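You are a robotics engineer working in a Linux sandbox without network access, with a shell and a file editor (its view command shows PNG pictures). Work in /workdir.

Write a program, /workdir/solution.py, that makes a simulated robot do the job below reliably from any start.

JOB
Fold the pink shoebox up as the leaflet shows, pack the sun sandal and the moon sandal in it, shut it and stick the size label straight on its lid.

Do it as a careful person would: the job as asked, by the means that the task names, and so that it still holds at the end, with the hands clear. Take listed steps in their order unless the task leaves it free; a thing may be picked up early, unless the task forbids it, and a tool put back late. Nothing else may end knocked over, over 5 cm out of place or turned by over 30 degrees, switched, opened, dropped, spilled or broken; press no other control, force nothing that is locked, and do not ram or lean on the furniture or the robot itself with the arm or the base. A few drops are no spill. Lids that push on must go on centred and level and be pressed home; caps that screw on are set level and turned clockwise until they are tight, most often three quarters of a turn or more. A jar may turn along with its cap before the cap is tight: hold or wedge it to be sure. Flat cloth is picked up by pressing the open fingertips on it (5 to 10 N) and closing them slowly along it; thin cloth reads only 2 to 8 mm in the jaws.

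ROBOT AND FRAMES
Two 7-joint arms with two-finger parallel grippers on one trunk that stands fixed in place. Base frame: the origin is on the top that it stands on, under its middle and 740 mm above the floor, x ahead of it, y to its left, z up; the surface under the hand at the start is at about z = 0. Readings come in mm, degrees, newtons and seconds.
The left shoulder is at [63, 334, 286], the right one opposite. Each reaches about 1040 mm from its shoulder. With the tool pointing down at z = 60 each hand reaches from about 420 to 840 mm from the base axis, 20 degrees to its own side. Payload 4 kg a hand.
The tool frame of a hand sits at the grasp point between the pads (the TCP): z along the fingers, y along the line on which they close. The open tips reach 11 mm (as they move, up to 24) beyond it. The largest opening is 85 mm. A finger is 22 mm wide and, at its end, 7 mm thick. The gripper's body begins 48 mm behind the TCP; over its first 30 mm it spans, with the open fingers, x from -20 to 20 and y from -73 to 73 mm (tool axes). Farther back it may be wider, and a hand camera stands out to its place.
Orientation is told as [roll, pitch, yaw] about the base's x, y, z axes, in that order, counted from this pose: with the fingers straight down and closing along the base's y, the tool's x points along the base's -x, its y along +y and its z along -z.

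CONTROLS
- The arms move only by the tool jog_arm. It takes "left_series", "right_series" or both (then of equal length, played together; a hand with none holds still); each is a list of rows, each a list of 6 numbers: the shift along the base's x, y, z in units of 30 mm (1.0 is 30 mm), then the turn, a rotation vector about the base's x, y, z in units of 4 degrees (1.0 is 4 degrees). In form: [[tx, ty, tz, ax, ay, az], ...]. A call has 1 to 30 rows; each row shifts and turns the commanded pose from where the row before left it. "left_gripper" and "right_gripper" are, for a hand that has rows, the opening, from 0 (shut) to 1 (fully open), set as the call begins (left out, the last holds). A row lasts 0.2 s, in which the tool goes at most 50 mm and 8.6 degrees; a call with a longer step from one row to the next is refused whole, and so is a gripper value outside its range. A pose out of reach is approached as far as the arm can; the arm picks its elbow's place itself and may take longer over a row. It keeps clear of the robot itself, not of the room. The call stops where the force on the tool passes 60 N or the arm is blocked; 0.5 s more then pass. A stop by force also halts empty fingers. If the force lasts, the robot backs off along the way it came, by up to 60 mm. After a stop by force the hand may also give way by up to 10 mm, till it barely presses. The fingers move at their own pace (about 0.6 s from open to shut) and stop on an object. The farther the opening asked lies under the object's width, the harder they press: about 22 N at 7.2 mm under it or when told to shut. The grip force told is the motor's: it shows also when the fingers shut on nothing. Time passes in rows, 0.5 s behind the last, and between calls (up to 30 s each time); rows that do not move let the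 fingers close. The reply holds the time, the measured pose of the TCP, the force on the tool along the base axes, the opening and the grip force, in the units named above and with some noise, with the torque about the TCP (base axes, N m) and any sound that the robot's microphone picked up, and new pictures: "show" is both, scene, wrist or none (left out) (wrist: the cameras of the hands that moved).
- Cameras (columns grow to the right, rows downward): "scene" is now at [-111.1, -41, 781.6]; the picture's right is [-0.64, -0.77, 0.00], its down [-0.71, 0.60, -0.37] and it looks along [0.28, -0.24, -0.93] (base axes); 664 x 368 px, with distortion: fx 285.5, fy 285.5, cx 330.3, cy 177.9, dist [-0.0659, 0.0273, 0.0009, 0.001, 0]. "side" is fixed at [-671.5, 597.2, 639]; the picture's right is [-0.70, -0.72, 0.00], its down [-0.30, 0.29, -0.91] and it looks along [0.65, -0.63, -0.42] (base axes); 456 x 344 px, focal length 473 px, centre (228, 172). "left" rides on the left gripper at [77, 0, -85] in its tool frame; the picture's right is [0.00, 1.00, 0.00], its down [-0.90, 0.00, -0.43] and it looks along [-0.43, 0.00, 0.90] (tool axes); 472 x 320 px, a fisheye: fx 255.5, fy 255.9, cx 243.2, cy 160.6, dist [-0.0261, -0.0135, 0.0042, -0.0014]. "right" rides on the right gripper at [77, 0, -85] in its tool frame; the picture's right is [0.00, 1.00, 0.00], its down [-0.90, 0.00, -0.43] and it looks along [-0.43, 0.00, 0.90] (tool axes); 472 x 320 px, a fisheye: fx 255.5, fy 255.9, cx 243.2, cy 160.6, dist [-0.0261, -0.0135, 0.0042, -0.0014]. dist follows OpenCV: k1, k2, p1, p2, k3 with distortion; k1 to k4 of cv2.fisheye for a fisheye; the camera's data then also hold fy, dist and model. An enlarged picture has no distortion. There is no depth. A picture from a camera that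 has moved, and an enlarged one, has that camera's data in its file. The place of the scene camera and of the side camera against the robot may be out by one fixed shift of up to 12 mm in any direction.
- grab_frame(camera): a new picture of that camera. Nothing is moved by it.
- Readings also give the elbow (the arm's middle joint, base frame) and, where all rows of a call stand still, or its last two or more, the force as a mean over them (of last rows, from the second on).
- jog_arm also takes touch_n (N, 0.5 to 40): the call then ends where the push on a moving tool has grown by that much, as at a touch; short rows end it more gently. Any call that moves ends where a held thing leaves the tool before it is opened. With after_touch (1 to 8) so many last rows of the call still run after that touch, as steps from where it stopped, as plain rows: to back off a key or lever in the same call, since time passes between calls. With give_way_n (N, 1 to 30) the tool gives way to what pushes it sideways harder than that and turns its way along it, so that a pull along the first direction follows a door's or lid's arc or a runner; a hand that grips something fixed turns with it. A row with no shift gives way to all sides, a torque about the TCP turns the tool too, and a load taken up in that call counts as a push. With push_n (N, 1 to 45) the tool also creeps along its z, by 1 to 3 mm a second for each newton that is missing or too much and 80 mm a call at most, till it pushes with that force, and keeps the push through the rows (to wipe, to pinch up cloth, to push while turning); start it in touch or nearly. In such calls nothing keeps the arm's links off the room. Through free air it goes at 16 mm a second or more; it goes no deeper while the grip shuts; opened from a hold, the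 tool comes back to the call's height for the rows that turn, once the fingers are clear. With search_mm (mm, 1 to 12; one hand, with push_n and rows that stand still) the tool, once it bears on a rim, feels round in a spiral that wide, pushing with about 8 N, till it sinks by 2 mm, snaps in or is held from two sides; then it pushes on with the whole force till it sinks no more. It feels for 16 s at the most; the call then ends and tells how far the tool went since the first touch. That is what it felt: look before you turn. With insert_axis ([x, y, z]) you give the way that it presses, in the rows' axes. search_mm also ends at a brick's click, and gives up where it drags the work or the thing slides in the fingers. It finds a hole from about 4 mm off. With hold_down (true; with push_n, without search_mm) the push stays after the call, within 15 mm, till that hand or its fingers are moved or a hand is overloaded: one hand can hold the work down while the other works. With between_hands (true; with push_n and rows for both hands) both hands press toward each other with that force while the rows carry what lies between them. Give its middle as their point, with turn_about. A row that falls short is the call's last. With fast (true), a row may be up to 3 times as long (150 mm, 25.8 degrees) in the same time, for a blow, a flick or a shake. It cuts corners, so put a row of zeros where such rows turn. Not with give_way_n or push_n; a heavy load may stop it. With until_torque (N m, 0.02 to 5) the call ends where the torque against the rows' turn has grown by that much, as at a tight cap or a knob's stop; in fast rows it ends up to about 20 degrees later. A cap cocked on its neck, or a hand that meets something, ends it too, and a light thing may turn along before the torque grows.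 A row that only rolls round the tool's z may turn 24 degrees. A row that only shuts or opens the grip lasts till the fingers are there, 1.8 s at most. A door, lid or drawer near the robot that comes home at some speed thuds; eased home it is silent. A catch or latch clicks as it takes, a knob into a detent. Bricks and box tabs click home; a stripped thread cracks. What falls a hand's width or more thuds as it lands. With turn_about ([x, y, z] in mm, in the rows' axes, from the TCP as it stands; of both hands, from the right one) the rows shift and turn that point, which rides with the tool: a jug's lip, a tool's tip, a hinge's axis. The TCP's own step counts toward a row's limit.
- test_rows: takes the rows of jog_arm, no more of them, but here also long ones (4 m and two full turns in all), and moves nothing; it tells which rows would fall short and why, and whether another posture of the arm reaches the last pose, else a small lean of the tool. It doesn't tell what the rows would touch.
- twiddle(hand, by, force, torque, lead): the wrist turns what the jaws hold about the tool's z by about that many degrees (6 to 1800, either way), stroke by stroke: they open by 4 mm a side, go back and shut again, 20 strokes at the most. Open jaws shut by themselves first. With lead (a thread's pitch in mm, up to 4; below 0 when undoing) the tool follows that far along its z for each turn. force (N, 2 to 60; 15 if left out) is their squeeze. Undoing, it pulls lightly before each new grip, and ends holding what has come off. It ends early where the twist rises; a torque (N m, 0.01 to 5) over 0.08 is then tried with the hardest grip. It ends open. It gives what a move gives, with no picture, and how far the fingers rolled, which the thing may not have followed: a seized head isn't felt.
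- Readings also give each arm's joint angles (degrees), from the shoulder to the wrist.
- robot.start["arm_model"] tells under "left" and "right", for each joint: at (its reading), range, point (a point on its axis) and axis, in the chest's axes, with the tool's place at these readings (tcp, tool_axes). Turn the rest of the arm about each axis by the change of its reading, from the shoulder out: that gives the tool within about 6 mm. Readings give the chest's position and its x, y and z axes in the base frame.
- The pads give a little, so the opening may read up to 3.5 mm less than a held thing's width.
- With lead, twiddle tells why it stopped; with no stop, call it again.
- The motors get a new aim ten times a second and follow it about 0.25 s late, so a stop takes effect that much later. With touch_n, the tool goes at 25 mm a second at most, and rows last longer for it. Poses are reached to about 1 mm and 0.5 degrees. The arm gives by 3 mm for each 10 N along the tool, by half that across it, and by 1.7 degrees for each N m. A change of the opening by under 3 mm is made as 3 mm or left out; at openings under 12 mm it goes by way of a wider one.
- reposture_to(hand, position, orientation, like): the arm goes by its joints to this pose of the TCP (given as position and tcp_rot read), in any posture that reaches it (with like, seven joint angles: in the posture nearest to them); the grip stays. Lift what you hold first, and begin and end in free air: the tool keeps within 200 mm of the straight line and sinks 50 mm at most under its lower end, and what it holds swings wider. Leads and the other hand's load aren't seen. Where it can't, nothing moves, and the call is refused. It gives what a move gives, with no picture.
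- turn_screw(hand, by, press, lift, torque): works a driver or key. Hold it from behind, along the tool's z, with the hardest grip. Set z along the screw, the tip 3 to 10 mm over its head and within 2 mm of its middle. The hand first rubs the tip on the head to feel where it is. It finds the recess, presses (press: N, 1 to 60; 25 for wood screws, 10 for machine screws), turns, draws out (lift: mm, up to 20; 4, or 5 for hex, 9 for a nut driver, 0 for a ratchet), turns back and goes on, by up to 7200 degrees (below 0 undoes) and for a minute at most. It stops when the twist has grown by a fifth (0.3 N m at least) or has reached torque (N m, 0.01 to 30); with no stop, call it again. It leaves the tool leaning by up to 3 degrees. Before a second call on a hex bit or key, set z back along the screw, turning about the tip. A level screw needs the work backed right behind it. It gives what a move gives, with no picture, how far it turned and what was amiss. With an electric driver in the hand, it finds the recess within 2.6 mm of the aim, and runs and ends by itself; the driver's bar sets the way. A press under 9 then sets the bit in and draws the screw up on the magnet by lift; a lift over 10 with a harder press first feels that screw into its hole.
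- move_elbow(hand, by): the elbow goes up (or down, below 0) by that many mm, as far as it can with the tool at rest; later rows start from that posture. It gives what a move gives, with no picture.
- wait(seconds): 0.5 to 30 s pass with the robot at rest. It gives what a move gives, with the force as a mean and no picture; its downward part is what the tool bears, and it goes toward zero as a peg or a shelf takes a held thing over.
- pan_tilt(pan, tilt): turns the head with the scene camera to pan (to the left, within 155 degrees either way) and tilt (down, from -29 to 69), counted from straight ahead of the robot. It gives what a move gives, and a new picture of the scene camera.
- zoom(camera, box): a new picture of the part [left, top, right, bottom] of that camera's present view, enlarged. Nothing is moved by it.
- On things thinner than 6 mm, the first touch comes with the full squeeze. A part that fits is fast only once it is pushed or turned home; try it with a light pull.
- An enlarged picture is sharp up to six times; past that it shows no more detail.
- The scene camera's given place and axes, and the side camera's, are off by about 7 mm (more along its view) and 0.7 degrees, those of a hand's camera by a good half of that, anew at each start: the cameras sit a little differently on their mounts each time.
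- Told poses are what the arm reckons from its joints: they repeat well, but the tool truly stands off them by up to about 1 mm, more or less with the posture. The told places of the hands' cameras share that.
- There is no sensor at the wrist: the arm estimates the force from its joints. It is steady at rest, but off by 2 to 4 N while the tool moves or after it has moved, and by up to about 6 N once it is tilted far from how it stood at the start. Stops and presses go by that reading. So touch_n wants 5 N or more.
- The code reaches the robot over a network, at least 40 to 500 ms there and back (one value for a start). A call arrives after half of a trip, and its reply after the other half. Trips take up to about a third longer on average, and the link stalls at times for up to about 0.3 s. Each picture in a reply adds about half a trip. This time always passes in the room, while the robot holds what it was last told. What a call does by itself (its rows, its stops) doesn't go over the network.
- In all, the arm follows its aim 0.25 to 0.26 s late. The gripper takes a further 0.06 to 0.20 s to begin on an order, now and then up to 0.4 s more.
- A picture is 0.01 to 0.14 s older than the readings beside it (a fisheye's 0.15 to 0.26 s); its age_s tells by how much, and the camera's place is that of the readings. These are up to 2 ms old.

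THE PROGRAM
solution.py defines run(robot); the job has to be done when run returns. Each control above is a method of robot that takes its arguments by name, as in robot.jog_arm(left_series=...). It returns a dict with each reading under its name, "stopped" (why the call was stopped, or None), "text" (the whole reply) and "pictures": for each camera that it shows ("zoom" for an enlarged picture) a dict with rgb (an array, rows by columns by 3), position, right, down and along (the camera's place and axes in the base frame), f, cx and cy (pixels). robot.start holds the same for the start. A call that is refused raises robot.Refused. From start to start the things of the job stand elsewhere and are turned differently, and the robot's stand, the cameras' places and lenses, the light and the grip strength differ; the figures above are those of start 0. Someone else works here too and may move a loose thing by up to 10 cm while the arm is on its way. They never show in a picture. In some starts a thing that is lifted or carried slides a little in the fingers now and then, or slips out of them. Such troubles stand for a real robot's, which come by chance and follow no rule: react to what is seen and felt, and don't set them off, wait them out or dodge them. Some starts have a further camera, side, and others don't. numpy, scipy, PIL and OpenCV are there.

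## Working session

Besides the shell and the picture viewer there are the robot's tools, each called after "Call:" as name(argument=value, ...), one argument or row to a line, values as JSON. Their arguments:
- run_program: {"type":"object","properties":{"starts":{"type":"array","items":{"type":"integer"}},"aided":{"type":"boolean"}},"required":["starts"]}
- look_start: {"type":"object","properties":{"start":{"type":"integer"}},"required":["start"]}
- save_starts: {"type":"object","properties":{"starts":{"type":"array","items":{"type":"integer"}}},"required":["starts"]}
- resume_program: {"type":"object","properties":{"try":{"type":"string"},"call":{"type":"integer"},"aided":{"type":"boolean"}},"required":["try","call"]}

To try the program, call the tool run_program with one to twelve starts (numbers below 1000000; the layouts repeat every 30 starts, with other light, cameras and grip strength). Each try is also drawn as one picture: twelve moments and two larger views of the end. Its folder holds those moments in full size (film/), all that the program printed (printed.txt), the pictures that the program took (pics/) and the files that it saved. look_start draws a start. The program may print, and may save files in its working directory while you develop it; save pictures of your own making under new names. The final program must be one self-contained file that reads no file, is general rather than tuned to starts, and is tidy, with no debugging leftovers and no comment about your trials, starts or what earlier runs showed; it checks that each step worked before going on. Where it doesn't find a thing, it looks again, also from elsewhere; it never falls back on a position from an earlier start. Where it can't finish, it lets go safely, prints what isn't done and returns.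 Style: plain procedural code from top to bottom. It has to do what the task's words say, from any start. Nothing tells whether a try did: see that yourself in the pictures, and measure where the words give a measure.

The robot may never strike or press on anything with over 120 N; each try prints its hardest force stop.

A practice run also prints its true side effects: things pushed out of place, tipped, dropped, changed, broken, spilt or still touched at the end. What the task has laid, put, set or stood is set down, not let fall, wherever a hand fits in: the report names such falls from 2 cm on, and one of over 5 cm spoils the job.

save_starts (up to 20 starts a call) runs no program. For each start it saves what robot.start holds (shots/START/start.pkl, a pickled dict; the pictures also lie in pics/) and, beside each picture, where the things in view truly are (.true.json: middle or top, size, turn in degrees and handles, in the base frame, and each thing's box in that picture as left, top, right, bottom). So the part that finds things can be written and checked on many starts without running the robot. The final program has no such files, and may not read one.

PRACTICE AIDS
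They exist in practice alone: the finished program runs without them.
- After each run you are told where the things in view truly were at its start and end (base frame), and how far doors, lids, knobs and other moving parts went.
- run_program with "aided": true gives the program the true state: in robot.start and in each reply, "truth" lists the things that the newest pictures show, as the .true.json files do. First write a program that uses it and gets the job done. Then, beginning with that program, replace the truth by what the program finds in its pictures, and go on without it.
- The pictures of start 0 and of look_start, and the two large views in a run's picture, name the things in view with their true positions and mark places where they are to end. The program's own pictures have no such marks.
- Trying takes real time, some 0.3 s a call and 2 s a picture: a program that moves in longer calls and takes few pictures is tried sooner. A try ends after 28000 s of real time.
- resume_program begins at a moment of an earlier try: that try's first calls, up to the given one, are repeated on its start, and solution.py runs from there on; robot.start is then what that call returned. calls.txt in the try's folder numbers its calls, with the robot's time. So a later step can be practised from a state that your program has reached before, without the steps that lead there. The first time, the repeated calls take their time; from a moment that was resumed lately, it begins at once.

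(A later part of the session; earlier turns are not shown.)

```bash
cd /workdir && cat src/a_geo.py src/b_arm.py
```

```text
"""Fold the pink shoebox, pack the two sandals, shut the lid and stick the size label on it.

Lengths are in mm and angles in degrees. A pose is a pair (position, axes as columns).
The box's own frame has u along the front wall, v toward the lid's hinge and z up.
"""
import itertools
from functools import partial

import cv2
import numpy as np
from scipy import ndimage, sparse
from scipy.spatial import KDTree
from scipy.spatial.transform import Rotation

# Everything that is known so far: the robot, its last readings and what has been seen.
WORLD = {}

X, Y, Z = np.eye(3)
HANDS = ('left', 'right')
OTHER = {'left': 'right', 'right': 'left'}


# ---------------------------------------------------------------- geometry

def vec(*values):
    return np.array(values, float)


def unit(v):
    return np.asarray(v, float) / np.linalg.norm(v)


def sin(angle):
    return np.sin(np.radians(angle))


def cos(angle):
    return np.cos(np.radians(angle))


def wrap(angle):
    return (angle + 180) % 360 - 180


def heading(v):
    return float(np.degrees(np.arctan2(v[1], v[0])))


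def yaw_of(pose):
    return heading(pose[1][:, 0])


def turn(axis, angle):
    return cv2.Rodrigues(unit(axis) * np.radians(angle))[0]


def angle_between(a, b):
    return float(np.degrees(np.arccos(np.clip((np.sum(a * b) - 1) / 2, -1, 1))))


def level_pose(x, y, yaw, z=0.0):
    return vec(x, y, z), turn(Z, yaw)


def compose(a, b):
    return a[0] + a[1] @ b[0], a[1] @ b[1]


def inverse(a):
    return -a[1].T @ a[0], a[1].T


def place(pose, points):
    return pose[0] + np.asarray(points, float) @ pose[1].T


def shifted(pose, by):
    return pose[0] + by, pose[1]


def backed(pose, by):
    """The tool pose drawn back along the fingers."""
    return pose[0] - by * pose[1][:, 2], pose[1]


def swung(point, axis, angle):
    """The motion that turns things about an axis through a point."""
    axes = turn(axis, angle)
    return point - axes @ point, axes


def blend(a, b, share):
    twist = Rotation.from_matrix(b[1] @ a[1].T).as_rotvec()
    return a[0] + share * (b[0] - a[0]), Rotation.from_rotvec(share * twist).as_matrix() @ a[1]


def strayed(a, b, outline):
    """How far the corners of an outline in one pose are, at the most, from where they are in another."""
    return np.linalg.norm(place(a, at_height(outline, 0)) - place(b, at_height(outline, 0)), axis=1).max()


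def rectangle(x0, x1, y0, y1):
    return np.array([(x0, y0), (x1, y0), (x1, y1), (x0, y1)], float)


def at_height(outline, z):
    return np.c_[outline, np.full(len(outline), z)]


def outward_normals(outline):
    edges = np.roll(outline, -1, 0) - outline
    normals = np.c_[edges[:, 1], -edges[:, 0]] / np.linalg.norm(edges, axis=1)[:, None]
    return normals * np.sign(np.sum(normals * (outline - outline.mean(0)), 1))[:, None]


def prism(pose, outline, low, high):
    """A solid: a convex outline in the pose's x-y plane, drawn out along its z."""
    outline = np.asarray(outline, float)
    normals = outward_normals(outline)
    planes = np.vstack([at_height(normals, 0), Z]) @ pose[1].T
    offsets = np.r_[np.sum(normals * outline, 1), (low + high) / 2] + planes @ pose[0]
    return {'pose': pose, 'outline': outline, 'half': float(high - low) / 2,
            'planes': np.float32(planes), 'offsets': np.float32(offsets[:, None])}


def distance_to(solid, points):
    beyond = solid['planes'] @ np.asarray(points, np.float32).reshape(-1, 3).T - solid['offsets']
    side, cap = beyond[:-1].max(0), np.abs(beyond[-1]) - solid['half']
    outside = np.sqrt(np.maximum(side, 0) ** 2 + np.maximum(cap, 0) ** 2)
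    return (outside + np.minimum(np.maximum(side, cap), 0)).reshape(points.shape[:-1])


ORIGIN = level_pose(0, 0, 0)


# ---------------------------------------------------------------- the blank

CARD = 1.6
WALL_V, WALL_TOP, SIDE_U, EAR_U, WING_U = 60.0, 128.0, 88.2, 86.0, 80.0
ROLL_U, INNER_U, INNER_END, TUCK_V, TUCK_END = 156.3, 161.0, 227.5, 245.7, 309.0


def blank_panels():
    """Each panel's parent, a point on its crease, the crease's axis and its outline when flat."""
    panels = {
        'base': (None, (0, 0), X, rectangle(-SIDE_U, SIDE_U, -WALL_V, WALL_V)),
        'front': ('base', (0, -WALL_V), -X, rectangle(-EAR_U, EAR_U, -127.6, -WALL_V)),
        'back': ('base', (0, WALL_V), X, rectangle(-EAR_U, EAR_U, WALL_V, WALL_TOP)),
        'lid': ('back', (0, WALL_TOP), X, rectangle(-WING_U, WING_U, WALL_TOP, TUCK_V)),
        'tuck': ('lid', (0, TUCK_V), X,
                 [(-76, TUCK_V), (76, TUCK_V), (76, 289), (70, 303), (56, TUCK_END),
                  (-56, TUCK_END), (-70, 303), (-76, 289)]),
    }
    ear = np.array([(EAR_U, 62), (137.5, 62), (141.5, 66), (141.5, 111), (117.5, 125), (EAR_U, 126.5)])
    wing = np.array([(WING_U, 131.5), (88, 132.5), (98, 136.5), (110, 143.5), (124, 158),
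                     (139.6, 180.5), (139.6, 221), (WING_U, 242)])
    inner = np.array([(INNER_U, -58), (INNER_END, -55), (INNER_END, 55), (INNER_U, 58)])
    for side in (1, -1):
        axis = -side * Y
        panels['front ear', side] = ('front', (side * EAR_U, 0), axis, ear * (side, -1))
        panels['back ear', side] = ('back', (side * EAR_U, 0), axis, ear * (side, 1))
        panels['outer', side] = ('base', (side * SIDE_U, 0), axis,
                                 rectangle(SIDE_U, ROLL_U, -61, 61) * (side, 1))
        panels['rim', side] = (('outer', side), (side * ROLL_U, 0), axis,
                               rectangle(ROLL_U, INNER_U, -58, 58) * (side, 1))
        panels['inner', side] = (('rim', side), (side * INNER_U, 0), axis, inner * (side, 1))
        panels['wing', side] = ('lid', (side * WING_U, 0), axis, wing * (side, 1))
    return {name: (parent, vec(*point, CARD / 2), axis, np.array(outline, float))
            for name, (parent, point, axis, outline) in panels.items()}


PANELS = blank_panels()


def panel_poses(folds, pose=ORIGIN):
    """For each panel, the motion from where it lies in the flat blank to where it is."""
    poses = {'base': pose}
    for name, (parent, point, axis, _) in PANELS.items():
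        if parent:
            poses[name] = compose(poses[parent], swung(point, axis, folds[name]))
    return poses


def box_solids(changes=None, but=()):
    """The panels that stand off the table, as they are or with some folds changed."""
    if 'box' not in WORLD:
        return []
    poses = panel_poses({**WORLD['folds'], **(changes or {})}, WORLD['box'])
    return [prism(poses[name], PANELS[name][3], 0, CARD) for name in PANELS
            if name not in but and place(poses[name], at_height(PANELS[name][3], 0))[:, 2].max() > 6]


# ---------------------------------------------------------------- the arms

SIDE = {'left': 1, 'right': -1}
SHOULDER = {'left': vec(60, 330, 285.7), 'right': vec(60, -330, 285.7)}
UPPER_ARM, FOREARM, HAND = 420.8, 314.4, 309.5
JOINT_HIGH = vec(175, 126, 175, 145, 175, 117, 175)
JOINT_LOW = vec(-175, -126, -175, 12, -175, -117, -175)
DOWN = np.diag([-1.0, 1.0, -1.0])
HEAD = vec(-110, 0, 790)
MAST = [prism(ORIGIN, [(52 * cos(a), 52 * sin(a)) for a in range(0, 360, 45)], 0, 85),
        prism(ORIGIN, rectangle(-120, 75, -34, 34), 80, 115),
        prism((vec(-5, 0, 100), turn(Y, -12)), rectangle(-25, 25, -25, 25), 0, 720),
        prism(ORIGIN, rectangle(-260, -50, -105, 105), 730, 950)]
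FINGER_BALLS, HAND_BALLS = 4, 20
BULK = [0, 6, 7, 10, 11, 13, 14, 15, 17, 19, 21, 23]
CLUTTER_TOP = 75.0


def tip_reach(opening):
    """How far the fingertips stand beyond the TCP."""
    return np.sqrt(57.5 ** 2 - (opening / 2 - 5.7) ** 2) - 33.0


def tool_axes(along, across):
    """Tool axes with the fingers pointing along one direction and closing across another."""
    z = unit(along)
    y = unit(across - z * (across @ z))
    return np.c_[np.cross(y, z), y, z]


def tip_at(point, axes, opening=0.0, x=0.0, y=0.0):
    """The tool pose that puts a spot on the end of the fingers at a point."""
    return point - axes @ vec(x, y, tip_reach(opening)), axes


def hand_balls(opening):
    """Balls (x, y, z, radius) in the tool frame that cover the hand, the fingers first."""
    pairs = [(0, opening / 2 + 2, 10, 12), (0, opening / 2 + 8, -15, 15), (0, opening / 4 + 30, -42, 18),
             (0, 50, -66, 21), (0, 22, -88, 25), (58, 28, -155, 27)]
    singles = [(0, 0, -74, 22), (0, 0, -124, 41), (-42, 0, -103, 23), (82, 0, -101, 21),
               (0, 0, -170, 40), (0, 0, -215, 40), (0, 0, -260, 48), (0, 0, -HAND, 58)]
    return np.array([(x, s * y, z, r) for x, y, z, r in pairs for s in (1, -1)] + singles, float)


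def about_z(a):
    c, s, o = np.cos(a), np.sin(a), np.zeros_like(a)
    return np.stack([c, -s, o, s, c, o, o, o, o + 1], -1).reshape(np.shape(a) + (3, 3))


def about_y(a):
    c, s, o = np.cos(a), np.sin(a), np.zeros_like(a)
    return np.stack([c, o, s, o, o + 1, o, -s, o, c], -1).reshape(np.shape(a) + (3, 3))


def forward(hand, joints):
    """Elbow, wrist, TCP, tool axes and joint axes for any number of postures."""
    s, a = SIDE[hand], np.radians(joints)
    frames = [about_z(-s * a[..., 0])]
    for i in range(1, 7):
        frames.append(frames[-1] @ (about_y(a[..., i]) if i % 2 else about_z(s * a[..., i])))
    elbow = SHOULDER[hand] + UPPER_ARM * frames[1][..., 2]
    wrist = elbow + FOREARM * frames[3][..., 2]
    spindles = [f[..., 1] if i % 2 else (s if i else -s) * f[..., 2] for i, f in enumerate(frames)]
    return elbow, wrist, wrist + HAND * frames[6][..., 2], frames[6] * (-1, -1, 1), np.stack(spindles, -2)


def postures(hand, position, axes, twist, flip):
    """Joint angles for tool poses, given the upper arm's twist and the way the wrist bends."""
    s = SIDE[hand]
    w = position - HAND * axes[..., 2] - SHOULDER[hand]
    a4 = np.arccos(np.clip((np.sum(w * w, -1) - UPPER_ARM ** 2 - FOREARM ** 2)
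                           / (2 * UPPER_ARM * FOREARM), -1, 1))
    a3 = np.full_like(a4, s * np.radians(twist))
    x, y = FOREARM * np.sin(a4) * np.cos(a3), FOREARM * np.sin(a4) * np.sin(a3)
    z = UPPER_ARM + FOREARM * np.cos(a4)
    a2 = np.arccos(np.clip(w[..., 2] / np.hypot(x, z), -1, 1)) - np.arctan2(x, z)
    a1 = np.arctan2(w[..., 1], w[..., 0]) - np.arctan2(y, x * np.cos(a2) + z * np.sin(a2))
    rest = np.swapaxes(about_z(a1) @ about_y(a2) @ about_z(a3) @ about_y(a4), -1, -2) @ (axes * (-1, -1, 1))
    a5 = np.arctan2(flip * rest[..., 1, 2], flip * rest[..., 0, 2])
    a6 = flip * np.arccos(np.clip(rest[..., 2, 2], -1, 1))
    a7 = np.arctan2(flip * rest[..., 2, 1], -flip * rest[..., 2, 0])
    return wrap(np.degrees(np.stack([-s * a1, a2, s * a3, a4, s * a5, a6, s * a7], -1)))


def follow(hand, joints, position, axes):
    """The postures that small jogs to these poses lead to, and by how much they miss them."""
    for _ in range(2):
        elbow, wrist, tcp, now, spindles = forward(hand, joints)
        pivots = np.stack([np.broadcast_to(SHOULDER[hand], tcp.shape)] * 3 + [elbow] + [wrist] * 3, 1)
        jacobian = np.concatenate([np.cross(spindles, tcp[:, None] - pivots) / 300, spindles], 2)
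        error = np.c_[(position - tcp) / 300, np.cross(now, axes, axis=1).sum(2) / 2]
        square = np.swapaxes(jacobian, 1, 2) @ jacobian + 1e-4 * np.eye(6)
        joints = joints + np.degrees(jacobian @ np.linalg.solve(square, error[..., None]))[..., 0]
    return joints, 300 * np.linalg.norm(error, axis=1)


def arm_balls(hand, joints, opening=85.0):
    """Centres and radii of balls that cover the hand, the arm and what the hand carries."""
    elbow, wrist, tcp, axes, _ = forward(hand, joints)
    local = np.vstack([hand_balls(opening), WORLD['load'][hand]])
    riding = tcp[..., None, :] + local[:, :3] @ np.swapaxes(axes, -1, -2)
    links = [wrist + share * (elbow - wrist) for share in (0.25, 0.5, 0.75, 1)]
    links += [elbow + share * (SHOULDER[hand] - elbow) for share in (0.2, 0.4, 0.6, 0.8, 1)]
    links += [np.broadcast_to(SHOULDER[hand] - drop * Z, tcp.shape) for drop in (70, 130, 190, 250)]
    centres = np.concatenate([riding[..., :HAND_BALLS, :], np.stack(links, -2), riding[..., HAND_BALLS:, :]], -2)
    radii = np.r_[local[:HAND_BALLS, 3], 45, 46, 52, 68, 56, 50, 50, 56, 66, 54, 52, 52, 52, local[HAND_BALLS:, 3]]
    return centres, radii


def gap_between(a, b):
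    """The least gap between each set of balls in a and all the balls in b."""
    ours, others = np.float32(a[0]).reshape(-1, 3), np.float32(b[0]).reshape(-1, 3)
    gaps = -2 * others @ ours.T + np.sum(ours ** 2, 1) + np.sum(others ** 2, 1)[:, None]
    gaps = np.sqrt(np.abs(gaps)) - np.resize(np.float32(b[1]), (len(others), 1))
    return (gaps.min(0).reshape(a[0].shape[:-1]) - a[1]).min(-1)


def free_space(points, mast=MAST):
    """How far points are from the mast, the room and the things on the table."""
    points = np.float32(points)
    cells = np.clip(cell_of(points) + 0.5, 0, len(GRID) - 1).astype(int)
    room = np.hypot(WORLD['elbow room'][cells[..., 1], cells[..., 0]], np.maximum(points[..., 2] - CLUTTER_TOP, 0))
    for solid in mast + list(WORLD['solids'].values()):
        room = np.minimum(room, distance_to(solid, points))
    return room


def beside_post(hand, points):
    """How far points are from the post that an arm stands on."""
    off = points - SHOULDER[hand]
    return np.sqrt(off[..., 0] ** 2 + off[..., 1] ** 2 + np.maximum(off[..., 2], 0) ** 2) - 58


def off_card(balls, card, fingers_touch):
    """The room between each set of balls and some card, which may be passed more closely than hard things."""
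    gaps = np.full(balls[0].shape[:-1], np.inf, np.float32)
    for solid in card:
        gaps = np.minimum(gaps, distance_to(solid, balls[0]))
    return (gaps - balls[1]).min(-1) + WORLD['leeway'] + 7 * fingers_touch


def clearance(hand, balls, card, fingers_touch):
    """The least room that each posture leaves."""
    centres, radii = np.float32(balls[0]), np.float32(balls[1])
    loose, far = np.r_[:HAND_BALLS + 7, HAND_BALLS + 13:len(radii)], np.r_[:HAND_BALLS, HAND_BALLS + 13:len(radii)]
    room = np.minimum((beside_post(hand, centres[..., far, :]) - radii[far]).min(-1),
                      (beside_post(OTHER[hand], centres[..., loose, :]) - radii[loose]).min(-1) - 8)
    body = slice(FINGER_BALLS, HAND_BALLS + 4)
    room = np.minimum(room, (centres[..., body, 2] - radii[body]).min(-1) + 8)
    room = np.minimum(room, (free_space(centres[..., loose, :]) - radii[loose]).min(-1))
    if len(WORLD['load'][hand]):
        room = np.minimum(room, 10 - distance_to(WORLD['table'], centres[..., HAND_BALLS + 13:, :]).max(-1))
    near = np.r_[FINGER_BALLS if fingers_touch else 0:HAND_BALLS + 2, HAND_BALLS + 13:len(radii)]
    return np.minimum(room, off_card((centres[..., near, :], radii[near]), card, fingers_touch))


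# ---------------------------------------------------------------- moving

def note(reply):
    if 'left_position' in reply:
        WORLD['reading'] = reply
    WORLD['clicks'] += any(line.startswith('heard') and 'click' in line for line in reply.get('text', '').split('\n'))
    return reply


def reading(hand, name):
    return np.array(WORLD['reading'][f'{hand}_{name}'], float)


def tool_pose(hand):
    axes = Rotation.from_euler('xyz', reading(hand, 'tcp_rot'), degrees=True).as_matrix() @ DOWN
    return reading(hand, 'position'), axes


def pause(seconds):
    note(WORLD['robot'].wait(seconds=seconds))


def jog_rows(start, poses, step):
    rows = []
    for pose in poses:
        shift = pose[0] - start[0]
        twist = np.degrees(Rotation.from_matrix(pose[1] @ start[1].T).as_rotvec())
        count = int(max(np.linalg.norm(shift) / step, np.linalg.norm(twist) / 8)) + 1
        rows += [(np.r_[shift / 30, twist / 4] / count, blend(start, pose, (i + 1) / count)) for i in range(count)]
        start = pose
    return rows


def move(hand, poses, step=25.0, opening=None, **options):
    """Jog a hand through poses, by at most step mm a row. Returns why it stopped early, if it did."""
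    rows = jog_rows(WORLD['aim'][hand], poses, step)
    grip = {} if opening is None else {f'{hand}_gripper': opening / 85}
    while rows:
        series = {f'{hand}_series': [row.tolist() for row, _ in rows[:30]]}
        stopped = note(WORLD['robot'].jog_arm(**series, **grip, **options))['stopped']
        grip = {}
        if stopped:
            WORLD['aim'][hand] = tool_pose(hand)
            if 'held thing' not in stopped or len(WORLD['load'][hand]):
                return stopped
            done = int(np.argmin([np.linalg.norm(pose[0] - tool_pose(hand)[0]) for _, pose in rows[:30]]))
            rows = jog_rows(WORLD['aim'][hand], [pose for _, pose in rows[min(done + 1, len(rows) - 1):]], 45)
        else:
            WORLD['aim'][hand], rows = rows[:30][-1][1], rows[30:]
    if np.linalg.norm(WORLD['aim'][hand][0] - tool_pose(hand)[0]) > 20:
        WORLD['aim'][hand] = tool_pose(hand)
        return 'it fell short'
    return None


def set_opening(hand, opening):
    move(hand, [WORLD['aim'][hand]], opening=opening)


def joint_span(a, b):
    return np.abs((b - a) * (1.5, 1.5, 1, 1, 0.6, 0.8, 0.5)).max(-1)


def elbow_room(hand, joints, blocker):
    """How far the arm, as it is now, would be from everything in each of some postures."""
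    balls = arm_balls(hand, joints, float(reading(hand, 'opening')))
    return np.minimum(clearance(hand, balls, box_solids(), False), gap_between(balls, blocker))


def free_legs(hand, starts, ends, blocker, margin):
    """Which straight joint-space legs keep the margin from everything."""
    starts, ends = np.broadcast_arrays(np.atleast_2d(starts), np.atleast_2d(ends))
    free = np.ones(len(starts), bool)
    for count in (7, int(joint_span(starts, ends).max() / 4) + 3):
        if free.any():
            joints = starts[free, None] + np.linspace(0, 1, count)[1:, None] * (ends - starts)[free, None]
            free[free] = elbow_room(hand, joints, blocker).min(1) > margin
    return free


def route(hand, start, goal, other_joints, apart):
    """Postures that lead from start to goal past everything, or None."""
    if joint_span(start, goal) < 0.5:
        return []
    blocker = arm_balls(OTHER[hand], other_joints, float(reading(OTHER[hand], 'opening')))
    ends = arm_balls(hand, np.array([start, goal]), float(reading(hand, 'opening')))
    gaps = gap_between(ends, blocker)
    room = np.minimum(clearance(hand, ends, box_solids(), False), gaps)
    if room[1] < 0 or gaps[1] < apart:
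        return None
    margin = min(25.0, room.min() - 3)
    if free_legs(hand, start, goal, blocker, margin)[0]:
        return [goal]
    random, trees = WORLD['random'], ([[start]], [[goal]])
    for spread in (12, 25, 40, 40, 55, 55):
        vias = start + random.uniform(0, 1, (500, 1)) * (goal - start) + random.normal(0, spread, (500, 7))
        vias = np.clip(vias - vec(0, spread / 2, 0, spread / 2, 0, 0, 0), JOINT_LOW + 8, JOINT_HIGH - 8)
        vias = vias[(vias[:, 1] > -40) & (np.abs(vias[:, 5]) > 12) & (elbow_room(hand, vias, blocker) > margin + 10)]
        vias = vias[np.argsort(joint_span(start, vias) + joint_span(vias, goal))[:80]]
        out, back = (branches(hand, tree, vias, blocker, margin) for tree in trees)
        for i in sorted(set(out) & set(back), key=lambda i: (len(out[i] + back[i]), i))[:1]:
            return out[i][1:] + back[i][-2::-1]
    return None


def branches(hand, tree, vias, blocker, margin):
    """Grow a tree of paths to postures, from its root or else from its nearest end. Returns the new paths by posture."""
    nearest, paths = joint_span(vias[:, None], np.array([path[-1] for path in tree])).argmin(1), {}
    for origins in (nearest, 0 * nearest)[:1 + nearest.any()]:
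        free = free_legs(hand, np.array([tree[i][-1] for i in origins]), vias, blocker, margin) if len(vias) else []
        paths.update({i: tree[origins[i]] + [vias[i]] for i in np.nonzero(free)[0]})
    tree += paths.values()
    return paths


def reposture(hand, start, goal):
    """Go along a straight joint-space leg, in pieces over which the tool keeps near a line. Returns whether it arrived."""
    track = forward(hand, start + np.linspace(0, 1, 11)[:, None] * (goal - start))[2]
    bulge = np.linalg.norm(track - np.linspace(track[0], track[-1], 11), axis=1).max()
    if bulge < 110 and track[:, 2].min() > min(track[0, 2], track[-1, 2]) - 30:
        position, axes = forward(hand, goal)[2:4]
        orientation = Rotation.from_matrix(axes @ DOWN).as_euler('xyz', degrees=True)
        try:
            stopped = note(WORLD['robot'].reposture_to(hand=hand, position=position.tolist(),
                                                       orientation=orientation.tolist(), like=goal.tolist()))['stopped']
            WORLD['aim'][hand] = tool_pose(hand) if stopped else (position, axes)
            return not stopped
        except WORLD['robot'].Refused:
            if joint_span(start, goal) < 30:
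                return False
    return reposture(hand, start, (start + goal) / 2) and reposture(hand, (start + goal) / 2, goal)


def rests(hand):
    """Ways for a hand that has nothing to do: stay, or wait high up and out of the head's view."""
    now = reading(hand, 'joint angles')
    joints = np.array([now] + [(swing, lean, 0, bend, 0, min(110, 180 - lean - bend), np.clip(now[6], -150, 150))
                               for swing in range(-160, 161, 20) for lean, bend in ((5, 90), (20, 70), (-15, 95))])
    centres, radii = arm_balls(hand, joints)
    room = clearance(hand, (centres, radii), box_solids(), False)
    costs = 0.15 * joint_span(now, joints) + np.maximum(0, 60 - room)
    costs[0] = 0
    if 'box' in WORLD:
        sight = np.linspace(HEAD, WORLD['box'][0], 10), np.linspace(0, 200, 10)
        costs += 0.5 * np.maximum(0, -gap_between((centres[:, :HAND_BALLS + 7], radii[:HAND_BALLS + 7]), sight))
    return [{'hand': hand, 'joints': joints[i], 'balls': (centres[i:i + 1], radii), 'cost': costs[i]}
            for i in np.argsort(costs) if i == 0 or room[i] > 25]


def itinerary(goals):
    """Legs that bring both arms to their goal postures, one arm at a time, or None."""
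    orders = [[(hand, goals[hand]), (OTHER[hand], goals[OTHER[hand]])] for hand in HANDS]
    for hand in HANDS:
        busy = arm_balls(OTHER[hand], np.linspace(reading(OTHER[hand], 'joint angles'), goals[OTHER[hand]], 6))
        aside = [rest['joints'] for rest in rests(hand) if gap_between(rest['balls'], busy).min() > 70]
        orders += [[(hand, joints), (OTHER[hand], goals[OTHER[hand]]), (hand, goals[hand])] for joints in aside[:1]]
    for order in orders:
        now, legs = {hand: reading(hand, 'joint angles') for hand in HANDS}, []
        for hand, goal in order:
            settled = joint_span(now[OTHER[hand]], goals[OTHER[hand]]) < 0.5
            stops = route(hand, now[hand], goal, now[OTHER[hand]], 0 if settled else 45)
            if stops is None:
                break
            legs += [(hand, a, b) for a, b in zip([now[hand]] + stops, stops)]
            now[hand] = goal
        else:
            return legs
    return None


def way(poses, opening=0.0, cost=0.0, hands=HANDS, touch=True, **details):
    """One manner of doing a stroke: the tool poses from its start in free air to its end."""
    return {'poses': poses, 'opening': opening, 'cost': cost, 'hands': hands, 'touch': touch, **details}


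def evenly(poses, count):
    """Positions and axes at even steps along a list of poses."""
    positions = np.array([pose[0] for pose in poses + poses[-1:]])
    turns = Rotation.from_matrix(np.array([pose[1] for pose in poses + poses[-1:]]))
    twists = (turns[1:] * turns[:-1].inv()).as_rotvec()
    lengths = np.linalg.norm(np.diff(positions, axis=0), axis=1) + 200 * np.linalg.norm(twists, axis=1) + 1e-6
    marks = np.interp(np.linspace(0, lengths.sum(), count), np.r_[0, np.cumsum(lengths)], np.arange(len(positions)))
    index = np.minimum(marks.astype(int), len(poses) - 1)
    share = (marks - index)[:, None]
    return (positions[index] + share * (positions[index + 1] - positions[index]),
            (Rotation.from_rotvec(share * twists[index]) * turns[index]).as_matrix())


def options(hand, ways, frame, card, from_here=False):
    """The ways that this hand can go through, each with a posture to start in, the best first."""
    ways = [w for w in ways if w['hands'] == (hand,) or hand in w['hands'] and not len(WORLD['load'][hand])]
    if not ways:
        return []
    count = int(np.clip(max(len(jog_rows(w['poses'][0], w['poses'], 30)) for w in ways[:3]), 3, 70))
    tracks = [evenly([compose(frame, pose) for pose in w['poses']], count) for w in ways]
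    positions, axes = np.array([t[0] for t in tracks]), np.array([t[1] for t in tracks])
    now = reading(hand, 'joint angles')
    seeds = [np.tile(now, (len(ways), 1))] if from_here else [
        postures(hand, positions[:, 0], axes[:, 0], twist, flip)
        for twist in (0, 30, -30, 65, -65) for flip in (1, -1)]
    index, joints = np.tile(np.arange(len(ways)), len(seeds)), np.concatenate(seeds)[:, None]
    for i in range(count):
        reached, miss = follow(hand, joints[:, -1], positions[index, i], axes[index, i])
        good = ((miss < 10) & (np.abs(reached - joints[:, -1]).max(1) < 35)
                & np.all((reached > JOINT_LOW + 2) & (reached < JOINT_HIGH - 2), 1))
        index, joints = index[good], np.concatenate([joints, reached[:, None]], 1)[good]
        if not len(index):
            return []
    joints = joints[:, 1:]
    centres, radii = arm_balls(hand, joints, ways[0]['opening'])
    room = clearance(hand, (centres, radii), card, ways[0]['touch']).min(1)
    slack = np.minimum(joints - JOINT_LOW, JOINT_HIGH - joints).min(1)
    costs = (np.array([w['cost'] for w in ways])[index] + np.maximum(0, 35 - room)
             + np.maximum(0, vec(15, 15, 15, 6, 25, 12, 25) - slack).sum(1) + 0.1 * np.abs(joints[:, 0, 2])
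             + np.maximum(0, 20 - np.abs(joints[..., 5]).min(1)) + 0.06 * joint_span(now, joints[:, 0]))
    return [{**ways[index[i]], 'hand': hand, 'joints': joints[i, 0], 'room': room[i],
             'balls': (centres[i], radii), 'cost': costs[i]} for i in np.argsort(costs) if room[i] > 8]


def pairings(ways, helps=None, frame=ORIGIN, card=None, help_card=None):
    """Pairs of a way for one hand and a way for the other that keep clear of each other, the best first."""
    card = box_solids() if card is None else card
    found = []
    for hand in HANDS:
        works = options(hand, ways, frame, card)[:60]
        if not works:
            continue
        helpers = rests(OTHER[hand]) if helps is None else options(
            OTHER[hand], helps, frame, card if help_card is None else help_card)[:250]
        if not helpers:
            continue
        middles = np.array([h['balls'][0][len(h['balls'][0]) // 2, BULK] for h in helpers]), helpers[0]['balls'][1][BULK]
        for work in works:
            if len(found) > 5 and work['cost'] + helpers[0]['cost'] > sorted(f[0] for f in found)[5]:
                break
            rough = gap_between(middles, (work['balls'][0][::3, BULK], work['balls'][1][BULK]))
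            ranks = np.array([h['cost'] for h in helpers]) + np.maximum(0, 45 - rough)
            for i in [i for i in np.argsort(ranks) if rough[i] > 12][:4]:
                gap = gap_between(helpers[i]['balls'], work['balls']).min()
                if gap > 12:
                    found.append((work['cost'] + helpers[i]['cost'] + max(0, 45 - gap), work, helpers[i]))
                    break
    return sorted(found, key=lambda pairing: pairing[0])


def get_ready(found):
    """Bring both hands to the start of the best pairing that can be reached. Returns its two ways."""
    for _, work, helper in found[:1] + found[:6]:
        legs = itinerary({w['hand']: w['joints'] for w in (work, helper)})
        if legs is not None and all(reposture(*part) for part in legs):
            return work, helper
    raise RuntimeError('the hands find no way to the work')
```

```bash
cd /workdir && cat src/d_place.py dev/stub.py dry.sh
```

```text
# ---------------------------------------------------------------- where to work

TOOL_LINE, TOOL_RADII = vec(12, -65, -140, -220, -HAND), vec(12, 32, 45, 42, 58, 48, 68)


def thinned(points, step):
    """The indices of points that are kept when only one is left in each cube of this size."""
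    return np.sort(np.unique(np.round(points / step), axis=0, return_index=True)[1])


def box_points(changes):
    """Points along the card's edges, in the box's frame, for each of some changes to its folds."""
    points = np.vstack([place(pose, at_height(along_edges(PANELS[name][3], 3), 0)) for folds in changes
                        for name, pose in panel_poses({**WORLD['folds'], **folds}).items()])
    points = points[np.argsort(-np.linalg.norm(points - points.mean(0), axis=1))]
    return points[thinned(points, 55)]


def spread_over(spots, points):
    """Points of the box's frame for each of many spots (x, y, yaw) of the box."""
    turned = points.reshape(-1, 3) @ about_z(-np.radians(spots[:, 2]))
    return (turned + (spots * (1, 1, 0))[:, None]).reshape((len(spots),) + points.shape)


def spaces_at(spots, points):
    """The room that each point of the card has at each spot; what lies flat may reach under the robot's feet."""
    world, high = spread_over(spots, points), points[:, 2] > 6
    space = free_space(world, [])
    space[:, ~high] = np.minimum(space[:, ~high], 45 - distance_to(WORLD['table'], world[:, ~high]))
    space[:, high] = np.minimum(space[:, high], beside_posts(world[:, high]))
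    return space


def room_at(spots, points):
    """The least room that the card has at each spot."""
    room = -distance_to(WORLD['table'], spread_over(spots, at_height(PANELS['base'][3], 0))).max(1)
    for some in np.array_split(points, 6):
        alive = room > -30
        room[alive] = np.minimum(room[alive], spaces_at(spots[alive], some).min(1))
    return room


def crowding(spots, points):
    """How much of the card comes how close to other things at each spot; one point that touches counts 1."""
    return np.sum(np.maximum(0, 1 - spaces_at(spots, points) / 32) ** 2, 1)


def beside_posts(points):
    """How far points are from the robot's three posts."""
    return np.min([beside_post(hand, points) for hand in HANDS] + [distance_to(solid, points) for solid in MAST], 0)


def roomy(ways, card):
    """Those of some ways on the box in which the hand keeps off the card, each the dearer the closer it comes."""
    kept = []
    for w in ways:
        balls = hand_balls(w['opening'])[FINGER_BALLS * w['touch']:]
        positions, axes = evenly(w['poses'], min(30, 2 * len(w['poses'])))
        centres = place(WORLD['box'], positions[:, None] + balls[:, :3] @ np.swapaxes(axes, 1, 2))
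        room = off_card((centres, balls[:, 3]), card, w['touch']).min()
        kept += [{**w, 'cost': w['cost'] + max(0, 35 - room) / 2}] * bool(room > 8)
    return kept


def rough_reach(hand, ways, spots, count):
    """A quick guess at each way's cost at each spot, with the balls of the arm halfway through it."""
    ways = [w for w in ways if hand in w['hands']]
    if not ways:
        return np.zeros(0, int), np.zeros(0), np.zeros((0, count, len(TOOL_RADII), 3))
    tracks = [evenly(w['poses'], count) for w in ways]
    lines = np.array([positions[:, None] + TOOL_LINE[:, None] * axes[:, None, :, 2] for positions, axes in tracks])
    kept = thinned(lines[:, :, ::4].reshape(len(ways), -1), 30)
    lines = spread_over(spots, lines[kept])
    span = np.linalg.norm(lines[..., -1, :] - SHOULDER[hand], axis=-1)
    spot, index = np.nonzero(np.all((span > 255) & (span < 728), -1))
    lines, span = lines[spot, index], span[spot, index][..., None]
    out = (lines[..., -1, :] - SHOULDER[hand]) / span
    ahead = (span ** 2 + UPPER_ARM ** 2 - FOREARM ** 2) / (2 * span)
    rise = np.sqrt((UPPER_ARM ** 2 - ahead ** 2) / (1.0001 - out[..., 2:] ** 2))
    elbow = SHOULDER[hand] + ahead * out + rise * (Z - out[..., 2:] * out)
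    forearm, tool = lines[..., -1, :] - elbow, lines[..., 0, :] - lines[..., -1, :]
    bend = np.degrees(np.arccos(np.clip(np.sum(forearm * tool, -1) / FOREARM / np.ptp(TOOL_LINE), -1, 1))).max(1)
    centres = np.concatenate([lines, np.stack([elbow + forearm / 2, elbow], -2)], -2)
    room = (np.minimum(free_space(centres), beside_posts(centres)) - TOOL_RADII).min((1, 2))
    costs = (np.array([w['cost'] for w in ways])[kept][index] + np.maximum(0, 45 - room) + np.maximum(0, bend - 103)
             + np.maximum(0, span.max((1, 2)) - 700) / 2 + np.maximum(0, 290 - span.min((1, 2))) / 3)
    good = (room > 10) & (bend < 116)
    return spot[good], costs[good], centres[good]


def rough_costs(job, spots):
    """A quick guess at how awkward a job is at each spot."""
    costs = np.full(len(spots), np.inf)
    for hand in HANDS:
        spot, cost, centres = rough_reach(hand, job['ways'], spots, 8)
        if job['holds']:
            other_spot, other_cost, others = rough_reach(OTHER[hand], job['holds'], spots, 3)
            first, last = np.searchsorted(other_spot, spot), np.searchsorted(other_spot, spot, 'right')
            work = np.repeat(np.arange(len(spot)), last - first)
            held = np.arange(len(work)) - np.cumsum(last - first)[work] + last[work]
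            a, b = np.float32(centres[:, 1::2].reshape(len(spot), 28, 3))[work], np.float32(others[:, 1])[held]
            squares = np.sum(a ** 2, -1)[:, :, None] + np.sum(b ** 2, -1)[:, None] - 2 * a @ np.swapaxes(b, 1, 2)
            gap = ((np.sqrt(np.abs(squares)) - TOOL_RADII).min(2) - np.tile(TOOL_RADII, 4)).min(1)
            spot, cost = spot[work], cost[work] + other_cost[held] + np.where(gap > 15, np.maximum(0, 60 - gap), np.inf)
        np.minimum.at(costs, spot, cost)
    return costs


SPOT_STEP, SPOT_SCALE = vec(20, 20, 10), vec(1, 1, 5)
LATTICE = np.stack(np.mgrid[-28:29, -28:29, -18:19], -1).reshape(-1, 3)


def box_spot():
    return vec(*WORLD['box'][0][:2], yaw_of(WORLD['box']))


def without(names, action, *arguments):
    """Work something out as if some things were not on the table."""
    solids = WORLD['solids']
    WORLD['solids'] = {name: solid for name, solid in solids.items() if name not in names}
    try:
        return action(*arguments)
    finally:
        WORLD['solids'] = solids


def travels():
    """The spots that the box can slide to, the length of the way to each, and the spot before it on that way."""
    spots = box_spot() + LATTICE * SPOT_STEP
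    room = room_at(spots, box_points([{}]))
    kept = room > min(0, room[len(room) // 2] - 12)
    a, b = KDTree(LATTICE[kept]).query_pairs(1.8, output_type='ndarray').T
    spots, room = spots[kept], room[kept]
    lengths = np.linalg.norm((spots[a] - spots[b]) * SPOT_SCALE, axis=1) * (1 + np.maximum(0, 40 - room[a] - room[b]) / 10)
    graph = sparse.csr_matrix((lengths, (a, b)), (len(spots),) * 2)
    return spots, *sparse.csgraph.dijkstra(graph, False, kept[:len(kept) // 2].sum(), True)


def path_to(goal):
    """Spots, from the present one on, between which the box can slide straight."""
    spots, far, before = travels()
    chain = [np.argmin(np.linalg.norm(wrap_spots(spots - goal) * SPOT_SCALE, axis=1) + 0.1 * far)]
    while before[chain[0]] >= 0:
        chain.insert(0, before[chain[0]])
    chain, points = list(spots[chain]), box_points([{}])
    chain.append(chain[-1] + wrap_spots(goal - chain[-1]))
    path = [chain.pop(0)]
    while chain:
        needs = np.minimum.accumulate(np.minimum(room_at(np.array(path[-1:] + chain), points), 18))[1:] - 4
        rooms = [room_at(np.linspace(path[-1], spot, 12), points).min() for spot in chain]
        last = np.max(np.nonzero(rooms >= needs)[0], initial=0)
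        path, chain = path + [chain[last]], chain[last + 1:]


def wrap_spots(spots):
    return np.concatenate([spots[..., :2], wrap(spots[..., 2:])], -1)


def along_path(path, share, count):
    """Spots at even steps along the first share of a path."""
    marks = np.r_[0, np.cumsum(np.linalg.norm(np.diff(path, axis=0) * SPOT_SCALE, axis=1))]
    return np.stack([np.interp(np.linspace(0, share * marks[-1], count), marks, column) for column in path.T], -1)


def pairings_at(spot, jobs):
    """The pairings for the first of some jobs if the box stood at a spot; none unless the others can be done there too."""
    box, folds = WORLD['box'], WORLD['folds']
    for job in jobs[::-1]:
        WORLD.update(box=level_pose(*spot), folds=job['folds'])
        job = job_for(job['task'])
        found = [] if job['barred'] else pairings(job['ways'], job['holds'], WORLD['box'], job['card'], job['swept'])
        if not found:
            break
    WORLD.update(box=box, folds=folds)
    return found


def apart(spots, others):
    """How far each of some spots is from each of some others."""
    return np.linalg.norm(wrap_spots(spots[..., None, :] - others) * SPOT_SCALE, axis=-1)


def table_spots(count):
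    """Spots drawn by chance from the part of the table that the arms reach."""
    spots = WORLD['random'].uniform((-700, -900, -180), (900, 900, 180), (count, 3))
    return spots[distance_to(WORLD['table'], spots * (1, 1, 0)) < -60]


def spot_costs(job, spots):
    room = without(SANDALS, room_at, spots, job['spread'])
    costs = np.where(room > 5, np.maximum(0, 25 - room) / 2 + WORLD['fuss'] * (room_at(spots, job['spread']) < 5), np.inf)
    costs[room > 5] += without(SANDALS, rough_costs, job, spots[room > 5])
    return costs


def best_of(spots, costs, check, wanted):
    """The index of the best spot that passes a full check, and the pairings that the check gave."""
    costs, plans = costs.copy(), []
    for _ in range(25):
        if len(plans) == wanted or not np.isfinite(costs).any():
            break
        best = np.argmin(costs)
        found = check(spots[best])
        plans += [(costs[best] + pairing[0] / 2, best, found) for pairing in found[:1]]
        costs += (2 if found else 8) * (apart(spots[best], spots) < 70)
        costs[best] = np.inf
    return min(plans, key=lambda plan: plan[0])[1:] if plans else (None, [])


def at_one_spot(jobs):
    """The first job, with those after it if the box can hardly be moved between them."""
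    return jobs[:4] if len(jobs) > 1 and jobs[0]['folds']['lid'] < 5 < jobs[1]['folds']['lid'] else jobs[:1]


def plan_spots(jobs):
    """A spot for each of the coming jobs, with few moves between them, and the pairing for the first."""
    near, far, _ = without(SANDALS, travels)
    stages, later, later_costs, toll = [], np.zeros((0, 3)), np.zeros(0), 0
    for job in jobs[::-1]:
        fresh = WORLD['random'].permutation(near[np.isfinite(far)]) if job is jobs[0] else table_spots(120000)
        fresh = fresh[without(SANDALS, room_at, fresh, job['spread']) > 5]
        fresh = fresh[np.argsort(apart(box_spot(), fresh) * WORLD['random'].uniform(0.2, 1, len(fresh)))[:400]]
        spots = np.vstack([box_spot(), fresh, later[:250]])
        costs, nexts = spot_costs(job, spots), None
        if len(later):
            lengths = apart(spots, later)
            onward = later_costs + lengths / 40 + toll * (lengths > 0)
            costs, nexts = costs + onward.min(1), onward.argmin(1)
        toll = 12 if job['folds']['lid'] < 5 else 80
        if job is jobs[0]:
            lengths = far[KDTree(near * SPOT_SCALE).query((box_spot() + wrap_spots(spots - box_spot())) * SPOT_SCALE)[1]]
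            costs += lengths / 40 + toll * (apart(box_spot(), spots) > 0)
        order = np.argsort(costs)[:np.isfinite(costs).sum()]
        later, later_costs = spots[order], costs[order]
        stages = [(later, nexts[order])] + stages if nexts is not None else [(later, order)]
    for together in (at_one_spot(jobs), jobs[:1]):
        index, found = best_of(later, later_costs, lambda spot: without(SANDALS, pairings_at, spot, together), 3)
        if found:
            break
    else:
        raise RuntimeError('there is no place on the table where the hands can do it')
    plan = []
    for spots, nexts in stages:
        plan, index = plan + [spots[index]], nexts[index]
    return plan, found[0]


# ---- dev helpers
import time, pickle, traceback, glob, os
from PIL import Image
np.set_printoptions(precision=1, suppress=True, linewidth=200)
T = {}; T0 = time.time(); D = {'calls': 0, 'looks': 0, 'task': 'survey', 'seen': set(), 'count': {}, 'raw': []}
def log(*a):
    with open('log.txt', 'a') as f: f.write(' '.join(str(x) for x in a)+'\n')
def print(*a): log('PRINT', *a)
class Counting:
    def __init__(s, r): s.r = r; s.Refused = r.Refused; s.start = r.start
    def __getattr__(s, k):
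        def f(**kw):
            try: out = getattr(s.r, k)(**kw)
            except s.Refused as e: log('   REFUSED', k, str(e)[:200]); raise
            D['calls'] += 1
            if time.time()-D.get('since', T0) > PATIENCE: raise KeyboardInterrupt('task takes too long')
            return out
        return f
_note = note
def note(reply):
    for t in reply.get('truth') or []:
        T[t['name'].replace('pink shoebox ', '')] = t; D['seen'].add(t['name'].replace('pink shoebox ', ''))
    if reply.get('stopped'): log('   STOP', f"#{D['calls']}", reply['stopped'][:110])
    for l in reply.get('text', '').split('\n'):
        if l.startswith('heard'): log('     ', l[:80])
    return _note(reply)
TN = {'front': 'front wall', 'back': 'back wall', 'lid': 'lid', 'tuck': 'tuck flap'}
for s_, n_ in ((1, 'right'), (-1, 'left')):
    TN.update({('front ear', s_): n_+' front ear', ('back ear', s_): n_+' back ear', ('outer', s_): n_+' outer wall', ('rim', s_): n_+' wall top', ('inner', s_): n_+' inner wall', ('wing', s_): n_+' lid wing'})
def short(n): return n if isinstance(n, str) else ''.join(w[0] for w in n[0].split())+'+-'[n[1] < 0]
def true_box():
    b = T['pink shoebox']; yaw = b['yaw']
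    ys = [yaw+wrap(heading(np.array(T[TN[n]]['axis'])*PANELS[n][2][0])-yaw) for n in ('front', 'back', 'lid', 'tuck') if TN[n] in D['seen']]
    return level_pose(b['centre'][0], b['centre'][1], np.clip(np.mean(ys), yaw-0.5, yaw+0.5) if ys else yaw)
def true_folds(): return {k: T[n]['now'] for k, n in TN.items() if n in D['seen']}
def ints(v): return str(np.round(v).astype(int).tolist()).replace(' ', '')
LAST = {}
def changes(folds):
    now = {short(k): round(v) for k, v in folds.items()}
    out = ' '.join(f'{k}={v}' for k, v in now.items() if abs(LAST.get(k, 0)-v) > 2); LAST.update({k: v for k, v in now.items() if abs(LAST.get(k, 0)-v) > 2})
    return out
def st(h):
    return f"{h[0]} e{ints((tool_pose(h)[0]-WORLD['aim'][h][0])@WORLD['box'][1])} F{ints(reading(h, 'contact_force')@WORLD['box'][1])} o{reading(h, 'opening')}"
def peek(label='', cams=()): log(label)
_developed = developed
def developed(picture, camera):
    p = _developed(picture, camera)
    p['raw'] = {**picture, 'kind': 'x '+camera, 'reading': {k: v for k, v in WORLD['reading'].items() if k not in ('pictures', 'text', 'truth', 'arm_model')}, 'load': dict(WORLD['load'])}
    return p
def record(kind, pictures, **more):
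    D['looks'] += 1
    keep = {k: WORLD.get(k) for k in ('box', 'folds', 'things', 'mounts', 'tints', 'poster', 'table', 'solids')}
    pickle.dump({'kind': kind, 'task': D['task'], 'pictures': [p['raw'] for p in pictures], 'W': keep, 'T': T, 'seen': D['seen'], 'call': D['calls'],
                 'true': (true_box(), true_folds()) if 'pink shoebox' in T else None, **more}, open(f"look{D['looks']:03d}.pkl", 'wb'))
def compare(what):
    if 'pink shoebox' not in T:
        log(f"   {what}{D['looks']}", ints(box_spot()), changes({k: WORLD['folds'][k] for k in PANELS})); return
    box, folds = true_box(), true_folds(); e = compose(inverse(box), WORLD['box'])
    bad = {k: WORLD['folds'][k]-v for k, v in folds.items() if abs(WORLD['folds'][k]-v) > 4}
    log(f"   {what}{D['looks']}", ints([*box[0][:2], yaw_of(box)]), f"tilt{T['pink shoebox']['tilt']}"*(T['pink shoebox']['tilt'] > 1), changes(folds), '| err', vec(*e[0][:2], yaw_of(e)), ' '.join(f'{short(k)}{v:+.0f}' for k, v in bad.items()))
    if TRUST == 0 or (TRUST == 1 and (np.linalg.norm(e[0]) > 5 or max(map(abs, [0, *bad.values()])) > 15)):
        WORLD['box'] = box; WORLD['folds'].update(folds)
        if TRUST: log('   !! took truth')
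_fit_box, _fit_blank = globals().get('fit_box'), globals().get('fit_blank')
def fit_box(pictures, *a):
    record('box', pictures, args=a); r = True
    if _fit_box: r = _fit_box(pictures, *a)
    compare('look' if r else f"REJECT{WORLD['misfit']:.2f}_"); D['seen'] = set()
    return r
def fit_blank(pictures):
    record('blank', pictures)
    if _fit_blank: _fit_blank(pictures)
    compare('blank'); D['seen'] = set()
_find = find
def find(name, pictures, grid):
    pose = _find(name, pictures, grid)
    if grid is not GRID: record('find', pictures, name=name, grid=grid[len(grid)//2, len(grid)//2])
    t = T.get(name if name != 'shoebox' else 'pink shoebox')
    log(f"   find{D['looks']}"*(grid is not GRID) or '   guess', name, pose and ints([*pose[0][:2], yaw_of(pose)]), t and ('true', ints([*t['centre'], t['yaw']+90*(name in SANDALS), t['tilt']])), t and 'box' in WORLD and name in SANDALS and ('inbox', ints(place(inverse(WORLD['box']), t['centre']))))
    return pose
_find_sheet = find_sheet
def find_sheet(pictures, frame):
    record('sheet', [pictures], frame=frame); pose = _find_sheet(pictures, frame); t = T.get('size label')
    log(f"   sheet{D['looks']}", pose and (place(inverse(frame), pose[0]), round(yaw_of(compose(inverse(frame), pose)), 1)), t and ('true', place(inverse(frame), t['centre']), t['yaw'], t['tilt'], round(yaw_of(frame))))
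    return pose if TRUST else frame
_get_ready = get_ready
def get_ready(found):
    w, h = _get_ready(found)
    if 'tag' in w: log('  ready', len(found), [(x['hand'][0], round(x['cost']), round(x.get('room', 0)), x.get('tag')) for x in (w, h)])
    return w, h
def nm(t): return t[0].__name__[:-4]+''.join(str(a)[:2] for a in t[1:])
_settle = settle_box
def settle_box(task, jobs):
    D['since'] = time.time(); D['task'] = nm(task); k = D['count'][nm(task)] = D['count'].get(nm(task), 0)+1
    pickle.dump({'W': {**WORLD, 'robot': 0, 'plan': {(t[0].__name__, *t[1:]): v for t, v in WORLD['plan'].items()}}, 'T': T, 'D': D}, open(f"at{D['calls']}.pkl", 'wb'))
    log(f"== {nm(task)} #{D['calls']} t{WORLD['reading']['t']:.0f} real{time.time()-T0:.0f} cpu{time.process_time():.0f}")
    if k > MOST or nm(task) in UNTIL: raise KeyboardInterrupt('dev stop')
    return _settle(task, jobs)
def wrapf(name, show):
    g = globals()[name]
    def f(*a):
        r = g(*a); log('  ', name, show(r, *a)); return r
    globals()[name] = f
wrapf('plan_spots', lambda r, *a: ints([p for i, p in enumerate(r[0]) if i == 0 or (p != r[0][i-1]).any()]))
wrapf('drag_box', lambda r, g: (r, ints(g)))
wrapf('push_box', lambda r, g: (r, ints(g)))
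wrapf('slide_box', lambda r, p: (r, ints(p)))
_move = move
def move(hand, poses, *a, **k):
    if D['task'] in VERBOSE and 'split' in VERBOSE and D.get('playing') and len(poses) > 1:
        for p in poses:
            r = move(hand, [p], *a, **k)
            if r: return r
        return r
    r = _move(hand, poses, *a, **k)
    if D['task'] in VERBOSE and D.get('playing'):
        e = compose(inverse(WORLD['box']), true_box())
        log('     v', st(hand), ' '.join(f"{short(k)}={T[TN[k]]['now']:.0f}" for k in VERBOSE[D['task']]), ints([*e[0][:2], yaw_of(e)]))
    if r == 'it fell short': log('   fell short', hand, ints(tool_pose(hand)[0]-poses[-1][0]), ints(reading(hand, 'joint angles')))
    return r
wrapf('label_holder', lambda r, h: r.get('tag'))
wrapf('draw_back', lambda r, h: h)
_play = play
def play(*a):
    D['playing'] = 1; _play(*a); D['playing'] = 0
_run = run
def run(robot):
    robot = Counting(robot)
    try:
        if robot.start.get('t', 1) > 0:
            files = [f for r in RESUME for f in glob.glob(f'/workdir/runs/{r}.pkl')]
            c = min((pickle.load(open(f, 'rb')) for f in files), key=lambda c: abs(c['W']['reading']['t']-robot.start.get('t', 0)))
            WORLD.update({'leeway':5,**c['W']}, robot=robot, plan={(globals()[t[0]], *t[1:]): v for t, v in c['W']['plan'].items()}); T.update(c['T']); D.update(c['D'], count={}); patch_world()
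            work(); clear_hands()
        else: _run(robot)
        log('DONE', f"t{WORLD['reading']['t']:.0f} real{time.time()-T0:.0f} cpu{time.process_time():.0f}")
    except (Exception, KeyboardInterrupt): log(traceback.format_exc()[-600:])
def patch_world(): pass
TRUST, MOST, UNTIL, RESUME, VERBOSE, PATIENCE = 0, 3, (), (), {}, 900
#!/bin/bash
cd /workdir; export OPENBLAS_NUM_THREADS=1 OMP_NUM_THREADS=1
echo "$@" | xargs -n1 -P2 python3 dev/dry.py 2>&1 | cut -c1-220
```

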